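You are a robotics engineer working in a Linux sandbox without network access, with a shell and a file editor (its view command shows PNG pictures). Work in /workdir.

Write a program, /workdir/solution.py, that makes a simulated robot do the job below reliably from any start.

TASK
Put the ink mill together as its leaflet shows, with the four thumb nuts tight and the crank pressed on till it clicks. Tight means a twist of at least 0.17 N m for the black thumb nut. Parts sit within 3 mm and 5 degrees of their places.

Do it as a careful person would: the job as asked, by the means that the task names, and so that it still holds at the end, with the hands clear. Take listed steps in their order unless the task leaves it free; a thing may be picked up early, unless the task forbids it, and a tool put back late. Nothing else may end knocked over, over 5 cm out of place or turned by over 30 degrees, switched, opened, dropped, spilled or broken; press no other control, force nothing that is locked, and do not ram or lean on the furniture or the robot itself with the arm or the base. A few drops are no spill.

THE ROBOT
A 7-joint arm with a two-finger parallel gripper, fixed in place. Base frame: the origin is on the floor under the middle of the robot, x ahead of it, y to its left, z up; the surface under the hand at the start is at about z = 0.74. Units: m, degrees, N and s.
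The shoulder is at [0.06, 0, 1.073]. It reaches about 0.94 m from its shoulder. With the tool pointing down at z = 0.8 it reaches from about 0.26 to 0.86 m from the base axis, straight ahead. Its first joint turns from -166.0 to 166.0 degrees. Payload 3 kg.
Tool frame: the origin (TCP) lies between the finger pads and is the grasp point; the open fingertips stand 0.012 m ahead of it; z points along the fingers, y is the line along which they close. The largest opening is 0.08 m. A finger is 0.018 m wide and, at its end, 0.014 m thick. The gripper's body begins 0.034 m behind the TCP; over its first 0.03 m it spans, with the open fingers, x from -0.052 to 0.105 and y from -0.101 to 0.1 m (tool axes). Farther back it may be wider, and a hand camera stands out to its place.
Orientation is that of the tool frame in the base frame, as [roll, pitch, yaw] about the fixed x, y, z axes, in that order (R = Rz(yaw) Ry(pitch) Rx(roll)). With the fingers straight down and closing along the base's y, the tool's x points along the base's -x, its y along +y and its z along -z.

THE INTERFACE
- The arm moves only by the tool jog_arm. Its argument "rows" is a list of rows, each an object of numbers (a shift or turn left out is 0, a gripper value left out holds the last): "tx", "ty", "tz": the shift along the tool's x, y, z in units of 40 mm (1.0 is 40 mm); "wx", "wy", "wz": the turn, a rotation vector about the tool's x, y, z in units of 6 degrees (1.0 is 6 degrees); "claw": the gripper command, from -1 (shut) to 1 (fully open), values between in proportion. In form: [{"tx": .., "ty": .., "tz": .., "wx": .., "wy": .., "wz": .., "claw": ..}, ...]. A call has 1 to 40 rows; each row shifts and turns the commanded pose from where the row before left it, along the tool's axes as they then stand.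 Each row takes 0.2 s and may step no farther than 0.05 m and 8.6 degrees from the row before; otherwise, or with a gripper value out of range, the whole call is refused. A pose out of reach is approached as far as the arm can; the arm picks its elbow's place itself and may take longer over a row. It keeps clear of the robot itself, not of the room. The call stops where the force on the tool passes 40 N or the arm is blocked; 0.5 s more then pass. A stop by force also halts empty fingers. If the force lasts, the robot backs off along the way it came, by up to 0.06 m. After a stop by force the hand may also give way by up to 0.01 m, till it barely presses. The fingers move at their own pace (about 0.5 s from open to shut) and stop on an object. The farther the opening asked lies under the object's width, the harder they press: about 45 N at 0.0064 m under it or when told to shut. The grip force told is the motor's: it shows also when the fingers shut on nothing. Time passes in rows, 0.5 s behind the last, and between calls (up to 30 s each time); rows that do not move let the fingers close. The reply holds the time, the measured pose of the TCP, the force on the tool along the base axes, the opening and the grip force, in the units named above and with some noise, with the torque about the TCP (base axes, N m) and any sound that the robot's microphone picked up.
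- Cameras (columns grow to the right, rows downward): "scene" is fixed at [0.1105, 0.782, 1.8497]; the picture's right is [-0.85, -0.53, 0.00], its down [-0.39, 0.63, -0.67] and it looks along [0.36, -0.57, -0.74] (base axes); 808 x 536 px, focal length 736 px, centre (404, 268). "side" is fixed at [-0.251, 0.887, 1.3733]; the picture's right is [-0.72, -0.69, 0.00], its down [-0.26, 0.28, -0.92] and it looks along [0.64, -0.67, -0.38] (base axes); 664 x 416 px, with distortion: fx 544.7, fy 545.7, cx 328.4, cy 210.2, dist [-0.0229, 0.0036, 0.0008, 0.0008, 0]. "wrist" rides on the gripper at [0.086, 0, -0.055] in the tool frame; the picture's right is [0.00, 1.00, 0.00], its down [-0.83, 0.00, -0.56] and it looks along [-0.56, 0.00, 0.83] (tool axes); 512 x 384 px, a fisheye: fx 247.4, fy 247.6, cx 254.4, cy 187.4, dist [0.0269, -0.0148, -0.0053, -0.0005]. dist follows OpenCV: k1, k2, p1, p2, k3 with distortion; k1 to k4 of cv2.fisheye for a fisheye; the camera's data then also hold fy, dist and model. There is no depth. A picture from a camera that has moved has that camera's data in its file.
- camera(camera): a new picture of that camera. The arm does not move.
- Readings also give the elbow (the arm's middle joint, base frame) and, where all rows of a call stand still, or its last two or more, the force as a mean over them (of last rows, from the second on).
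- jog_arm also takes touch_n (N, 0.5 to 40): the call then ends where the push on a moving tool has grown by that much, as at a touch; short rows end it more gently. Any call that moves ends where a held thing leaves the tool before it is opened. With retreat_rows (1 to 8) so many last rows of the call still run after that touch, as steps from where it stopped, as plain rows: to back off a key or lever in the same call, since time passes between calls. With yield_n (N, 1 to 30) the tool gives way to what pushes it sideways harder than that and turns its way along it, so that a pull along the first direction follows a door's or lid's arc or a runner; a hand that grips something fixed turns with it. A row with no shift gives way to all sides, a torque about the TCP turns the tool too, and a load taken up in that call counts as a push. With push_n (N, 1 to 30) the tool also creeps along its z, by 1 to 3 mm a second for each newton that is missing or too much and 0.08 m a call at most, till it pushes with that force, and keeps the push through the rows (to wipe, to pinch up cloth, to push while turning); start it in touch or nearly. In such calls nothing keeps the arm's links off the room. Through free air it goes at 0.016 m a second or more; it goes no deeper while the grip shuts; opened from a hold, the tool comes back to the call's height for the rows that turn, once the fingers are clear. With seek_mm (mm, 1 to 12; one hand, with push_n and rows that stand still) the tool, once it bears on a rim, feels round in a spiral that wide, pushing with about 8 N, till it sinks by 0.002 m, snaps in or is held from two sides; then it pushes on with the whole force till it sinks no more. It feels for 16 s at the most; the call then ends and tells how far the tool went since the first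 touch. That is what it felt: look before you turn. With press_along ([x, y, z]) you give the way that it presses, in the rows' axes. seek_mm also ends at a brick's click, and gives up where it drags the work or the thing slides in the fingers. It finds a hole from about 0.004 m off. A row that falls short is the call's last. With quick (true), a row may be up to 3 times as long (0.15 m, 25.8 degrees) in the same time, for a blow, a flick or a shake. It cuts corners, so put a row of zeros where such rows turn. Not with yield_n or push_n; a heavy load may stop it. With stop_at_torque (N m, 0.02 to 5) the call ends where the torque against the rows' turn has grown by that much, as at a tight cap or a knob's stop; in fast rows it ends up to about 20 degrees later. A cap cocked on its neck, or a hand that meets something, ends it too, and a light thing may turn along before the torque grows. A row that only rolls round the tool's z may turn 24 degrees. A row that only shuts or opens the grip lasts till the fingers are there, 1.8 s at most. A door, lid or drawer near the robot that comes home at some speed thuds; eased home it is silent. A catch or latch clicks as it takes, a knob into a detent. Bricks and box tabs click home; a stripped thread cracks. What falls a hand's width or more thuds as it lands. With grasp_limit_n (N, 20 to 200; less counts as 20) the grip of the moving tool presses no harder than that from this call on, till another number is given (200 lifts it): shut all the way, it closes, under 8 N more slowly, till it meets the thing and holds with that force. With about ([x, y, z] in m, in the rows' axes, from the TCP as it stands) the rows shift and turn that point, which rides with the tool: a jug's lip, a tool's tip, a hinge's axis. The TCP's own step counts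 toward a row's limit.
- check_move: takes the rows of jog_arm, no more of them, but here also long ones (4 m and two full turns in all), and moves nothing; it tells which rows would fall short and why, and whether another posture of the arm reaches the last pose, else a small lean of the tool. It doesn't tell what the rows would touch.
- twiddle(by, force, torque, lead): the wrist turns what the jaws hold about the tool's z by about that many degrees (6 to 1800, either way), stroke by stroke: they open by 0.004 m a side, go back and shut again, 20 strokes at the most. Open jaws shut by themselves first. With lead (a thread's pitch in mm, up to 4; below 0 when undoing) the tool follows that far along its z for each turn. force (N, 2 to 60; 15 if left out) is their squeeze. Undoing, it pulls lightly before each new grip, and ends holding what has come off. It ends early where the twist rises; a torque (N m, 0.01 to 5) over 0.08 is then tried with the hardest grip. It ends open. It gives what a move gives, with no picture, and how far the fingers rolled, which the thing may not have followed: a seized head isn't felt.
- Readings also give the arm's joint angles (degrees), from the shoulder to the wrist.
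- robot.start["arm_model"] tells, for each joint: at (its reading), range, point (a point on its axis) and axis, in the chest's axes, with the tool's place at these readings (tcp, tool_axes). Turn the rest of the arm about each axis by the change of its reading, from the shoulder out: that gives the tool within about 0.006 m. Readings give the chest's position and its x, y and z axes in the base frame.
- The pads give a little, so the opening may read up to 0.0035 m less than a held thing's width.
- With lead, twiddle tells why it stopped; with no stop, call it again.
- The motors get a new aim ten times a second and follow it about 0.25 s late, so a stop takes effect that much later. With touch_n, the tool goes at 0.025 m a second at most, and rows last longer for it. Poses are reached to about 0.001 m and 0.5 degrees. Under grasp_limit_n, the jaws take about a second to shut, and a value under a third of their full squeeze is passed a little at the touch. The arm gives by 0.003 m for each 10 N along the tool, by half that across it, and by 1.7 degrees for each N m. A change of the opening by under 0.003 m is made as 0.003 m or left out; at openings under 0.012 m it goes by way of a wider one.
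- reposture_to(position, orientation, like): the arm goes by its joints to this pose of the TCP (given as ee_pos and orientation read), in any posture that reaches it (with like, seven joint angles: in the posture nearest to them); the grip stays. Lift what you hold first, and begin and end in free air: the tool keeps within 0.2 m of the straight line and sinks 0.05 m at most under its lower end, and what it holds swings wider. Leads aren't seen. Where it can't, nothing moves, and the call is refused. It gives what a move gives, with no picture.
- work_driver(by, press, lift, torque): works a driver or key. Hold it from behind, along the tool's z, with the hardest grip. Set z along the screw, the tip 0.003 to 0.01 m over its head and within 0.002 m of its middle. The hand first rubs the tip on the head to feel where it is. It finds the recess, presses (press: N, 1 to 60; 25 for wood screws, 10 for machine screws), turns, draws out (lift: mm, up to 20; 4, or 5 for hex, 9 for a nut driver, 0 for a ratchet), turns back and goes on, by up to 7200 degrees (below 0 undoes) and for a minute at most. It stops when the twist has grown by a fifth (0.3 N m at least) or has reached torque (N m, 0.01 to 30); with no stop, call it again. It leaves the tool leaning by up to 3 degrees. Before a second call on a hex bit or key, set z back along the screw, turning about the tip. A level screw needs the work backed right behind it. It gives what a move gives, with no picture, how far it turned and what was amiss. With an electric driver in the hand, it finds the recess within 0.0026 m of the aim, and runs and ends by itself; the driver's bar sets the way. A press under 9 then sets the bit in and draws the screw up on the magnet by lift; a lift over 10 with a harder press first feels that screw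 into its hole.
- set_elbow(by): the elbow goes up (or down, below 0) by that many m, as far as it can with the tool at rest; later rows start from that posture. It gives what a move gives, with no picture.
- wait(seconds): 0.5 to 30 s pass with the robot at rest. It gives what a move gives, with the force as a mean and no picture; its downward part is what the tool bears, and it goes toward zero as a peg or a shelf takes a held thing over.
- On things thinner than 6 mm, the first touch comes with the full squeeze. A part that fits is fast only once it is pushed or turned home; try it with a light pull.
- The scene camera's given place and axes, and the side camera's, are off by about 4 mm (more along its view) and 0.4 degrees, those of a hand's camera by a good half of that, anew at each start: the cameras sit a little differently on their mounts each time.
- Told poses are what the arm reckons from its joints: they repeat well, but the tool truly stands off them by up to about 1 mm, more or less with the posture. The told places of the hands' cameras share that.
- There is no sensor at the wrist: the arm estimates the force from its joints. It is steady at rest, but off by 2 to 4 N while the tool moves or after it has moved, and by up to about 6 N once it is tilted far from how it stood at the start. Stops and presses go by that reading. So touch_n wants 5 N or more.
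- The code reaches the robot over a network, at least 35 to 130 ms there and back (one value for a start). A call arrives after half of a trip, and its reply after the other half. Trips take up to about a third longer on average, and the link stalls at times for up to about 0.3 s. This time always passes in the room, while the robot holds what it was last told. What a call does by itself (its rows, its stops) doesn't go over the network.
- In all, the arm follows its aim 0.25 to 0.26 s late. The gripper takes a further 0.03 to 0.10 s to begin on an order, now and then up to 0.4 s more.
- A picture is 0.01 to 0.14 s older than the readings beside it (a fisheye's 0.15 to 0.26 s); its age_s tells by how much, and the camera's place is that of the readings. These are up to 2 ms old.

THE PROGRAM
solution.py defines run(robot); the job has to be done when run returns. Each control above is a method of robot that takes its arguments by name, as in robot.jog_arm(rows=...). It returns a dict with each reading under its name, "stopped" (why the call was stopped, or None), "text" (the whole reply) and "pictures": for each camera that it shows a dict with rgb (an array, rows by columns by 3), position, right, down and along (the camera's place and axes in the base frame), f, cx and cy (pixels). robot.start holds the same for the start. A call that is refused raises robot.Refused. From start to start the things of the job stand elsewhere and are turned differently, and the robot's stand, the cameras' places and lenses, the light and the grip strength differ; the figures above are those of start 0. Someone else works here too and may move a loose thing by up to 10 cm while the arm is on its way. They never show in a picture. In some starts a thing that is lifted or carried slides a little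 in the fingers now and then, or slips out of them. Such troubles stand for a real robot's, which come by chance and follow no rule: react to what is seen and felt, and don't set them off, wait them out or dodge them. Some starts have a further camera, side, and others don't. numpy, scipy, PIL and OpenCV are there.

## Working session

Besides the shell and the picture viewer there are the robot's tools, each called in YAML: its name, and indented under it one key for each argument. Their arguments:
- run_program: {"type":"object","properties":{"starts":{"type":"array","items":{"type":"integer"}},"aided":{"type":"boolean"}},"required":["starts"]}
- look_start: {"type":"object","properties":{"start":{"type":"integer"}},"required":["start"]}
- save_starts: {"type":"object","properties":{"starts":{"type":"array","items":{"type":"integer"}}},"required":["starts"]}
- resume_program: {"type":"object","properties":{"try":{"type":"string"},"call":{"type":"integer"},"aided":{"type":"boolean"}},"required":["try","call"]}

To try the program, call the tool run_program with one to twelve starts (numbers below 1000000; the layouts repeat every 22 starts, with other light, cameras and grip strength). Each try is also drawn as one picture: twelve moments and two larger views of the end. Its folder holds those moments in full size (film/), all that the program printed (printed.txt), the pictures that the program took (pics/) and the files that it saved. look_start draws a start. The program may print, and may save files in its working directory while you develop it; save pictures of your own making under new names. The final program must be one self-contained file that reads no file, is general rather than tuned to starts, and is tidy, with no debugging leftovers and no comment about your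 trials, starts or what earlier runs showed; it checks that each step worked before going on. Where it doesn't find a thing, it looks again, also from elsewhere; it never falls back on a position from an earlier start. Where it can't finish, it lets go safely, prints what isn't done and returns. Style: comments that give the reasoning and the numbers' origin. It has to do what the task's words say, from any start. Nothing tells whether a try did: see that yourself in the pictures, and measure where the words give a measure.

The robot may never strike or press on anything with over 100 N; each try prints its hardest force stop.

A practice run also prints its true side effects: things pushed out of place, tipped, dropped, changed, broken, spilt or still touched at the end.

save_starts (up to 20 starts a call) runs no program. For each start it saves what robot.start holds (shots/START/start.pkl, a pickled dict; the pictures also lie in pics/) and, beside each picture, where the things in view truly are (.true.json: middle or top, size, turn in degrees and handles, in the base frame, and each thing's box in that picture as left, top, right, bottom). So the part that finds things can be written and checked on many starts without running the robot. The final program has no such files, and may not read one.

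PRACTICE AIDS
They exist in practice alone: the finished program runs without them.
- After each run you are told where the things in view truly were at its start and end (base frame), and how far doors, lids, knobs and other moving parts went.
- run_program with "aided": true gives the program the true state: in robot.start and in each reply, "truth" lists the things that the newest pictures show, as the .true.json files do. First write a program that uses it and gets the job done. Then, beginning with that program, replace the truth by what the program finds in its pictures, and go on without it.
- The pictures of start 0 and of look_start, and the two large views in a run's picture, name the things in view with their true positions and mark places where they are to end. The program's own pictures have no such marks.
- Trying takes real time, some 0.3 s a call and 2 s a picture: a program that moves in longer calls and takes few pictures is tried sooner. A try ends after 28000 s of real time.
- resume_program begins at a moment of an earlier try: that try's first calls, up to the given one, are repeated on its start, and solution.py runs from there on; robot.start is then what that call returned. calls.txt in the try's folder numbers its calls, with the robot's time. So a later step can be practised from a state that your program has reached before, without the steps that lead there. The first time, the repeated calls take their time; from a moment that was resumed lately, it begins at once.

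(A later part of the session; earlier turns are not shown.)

View /workdir/pics/final_ends.png

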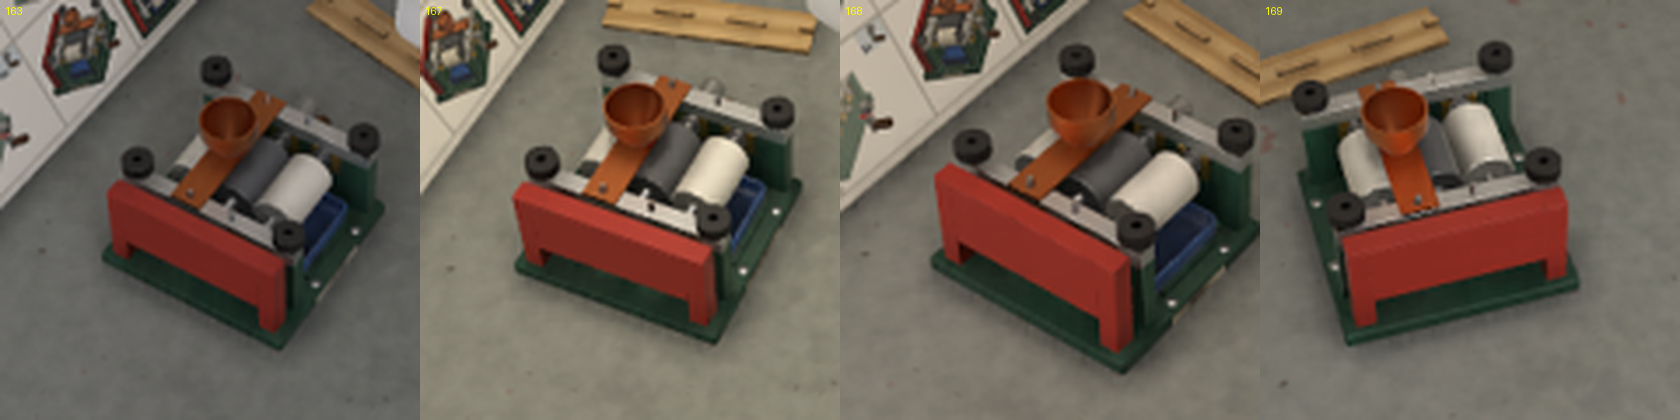

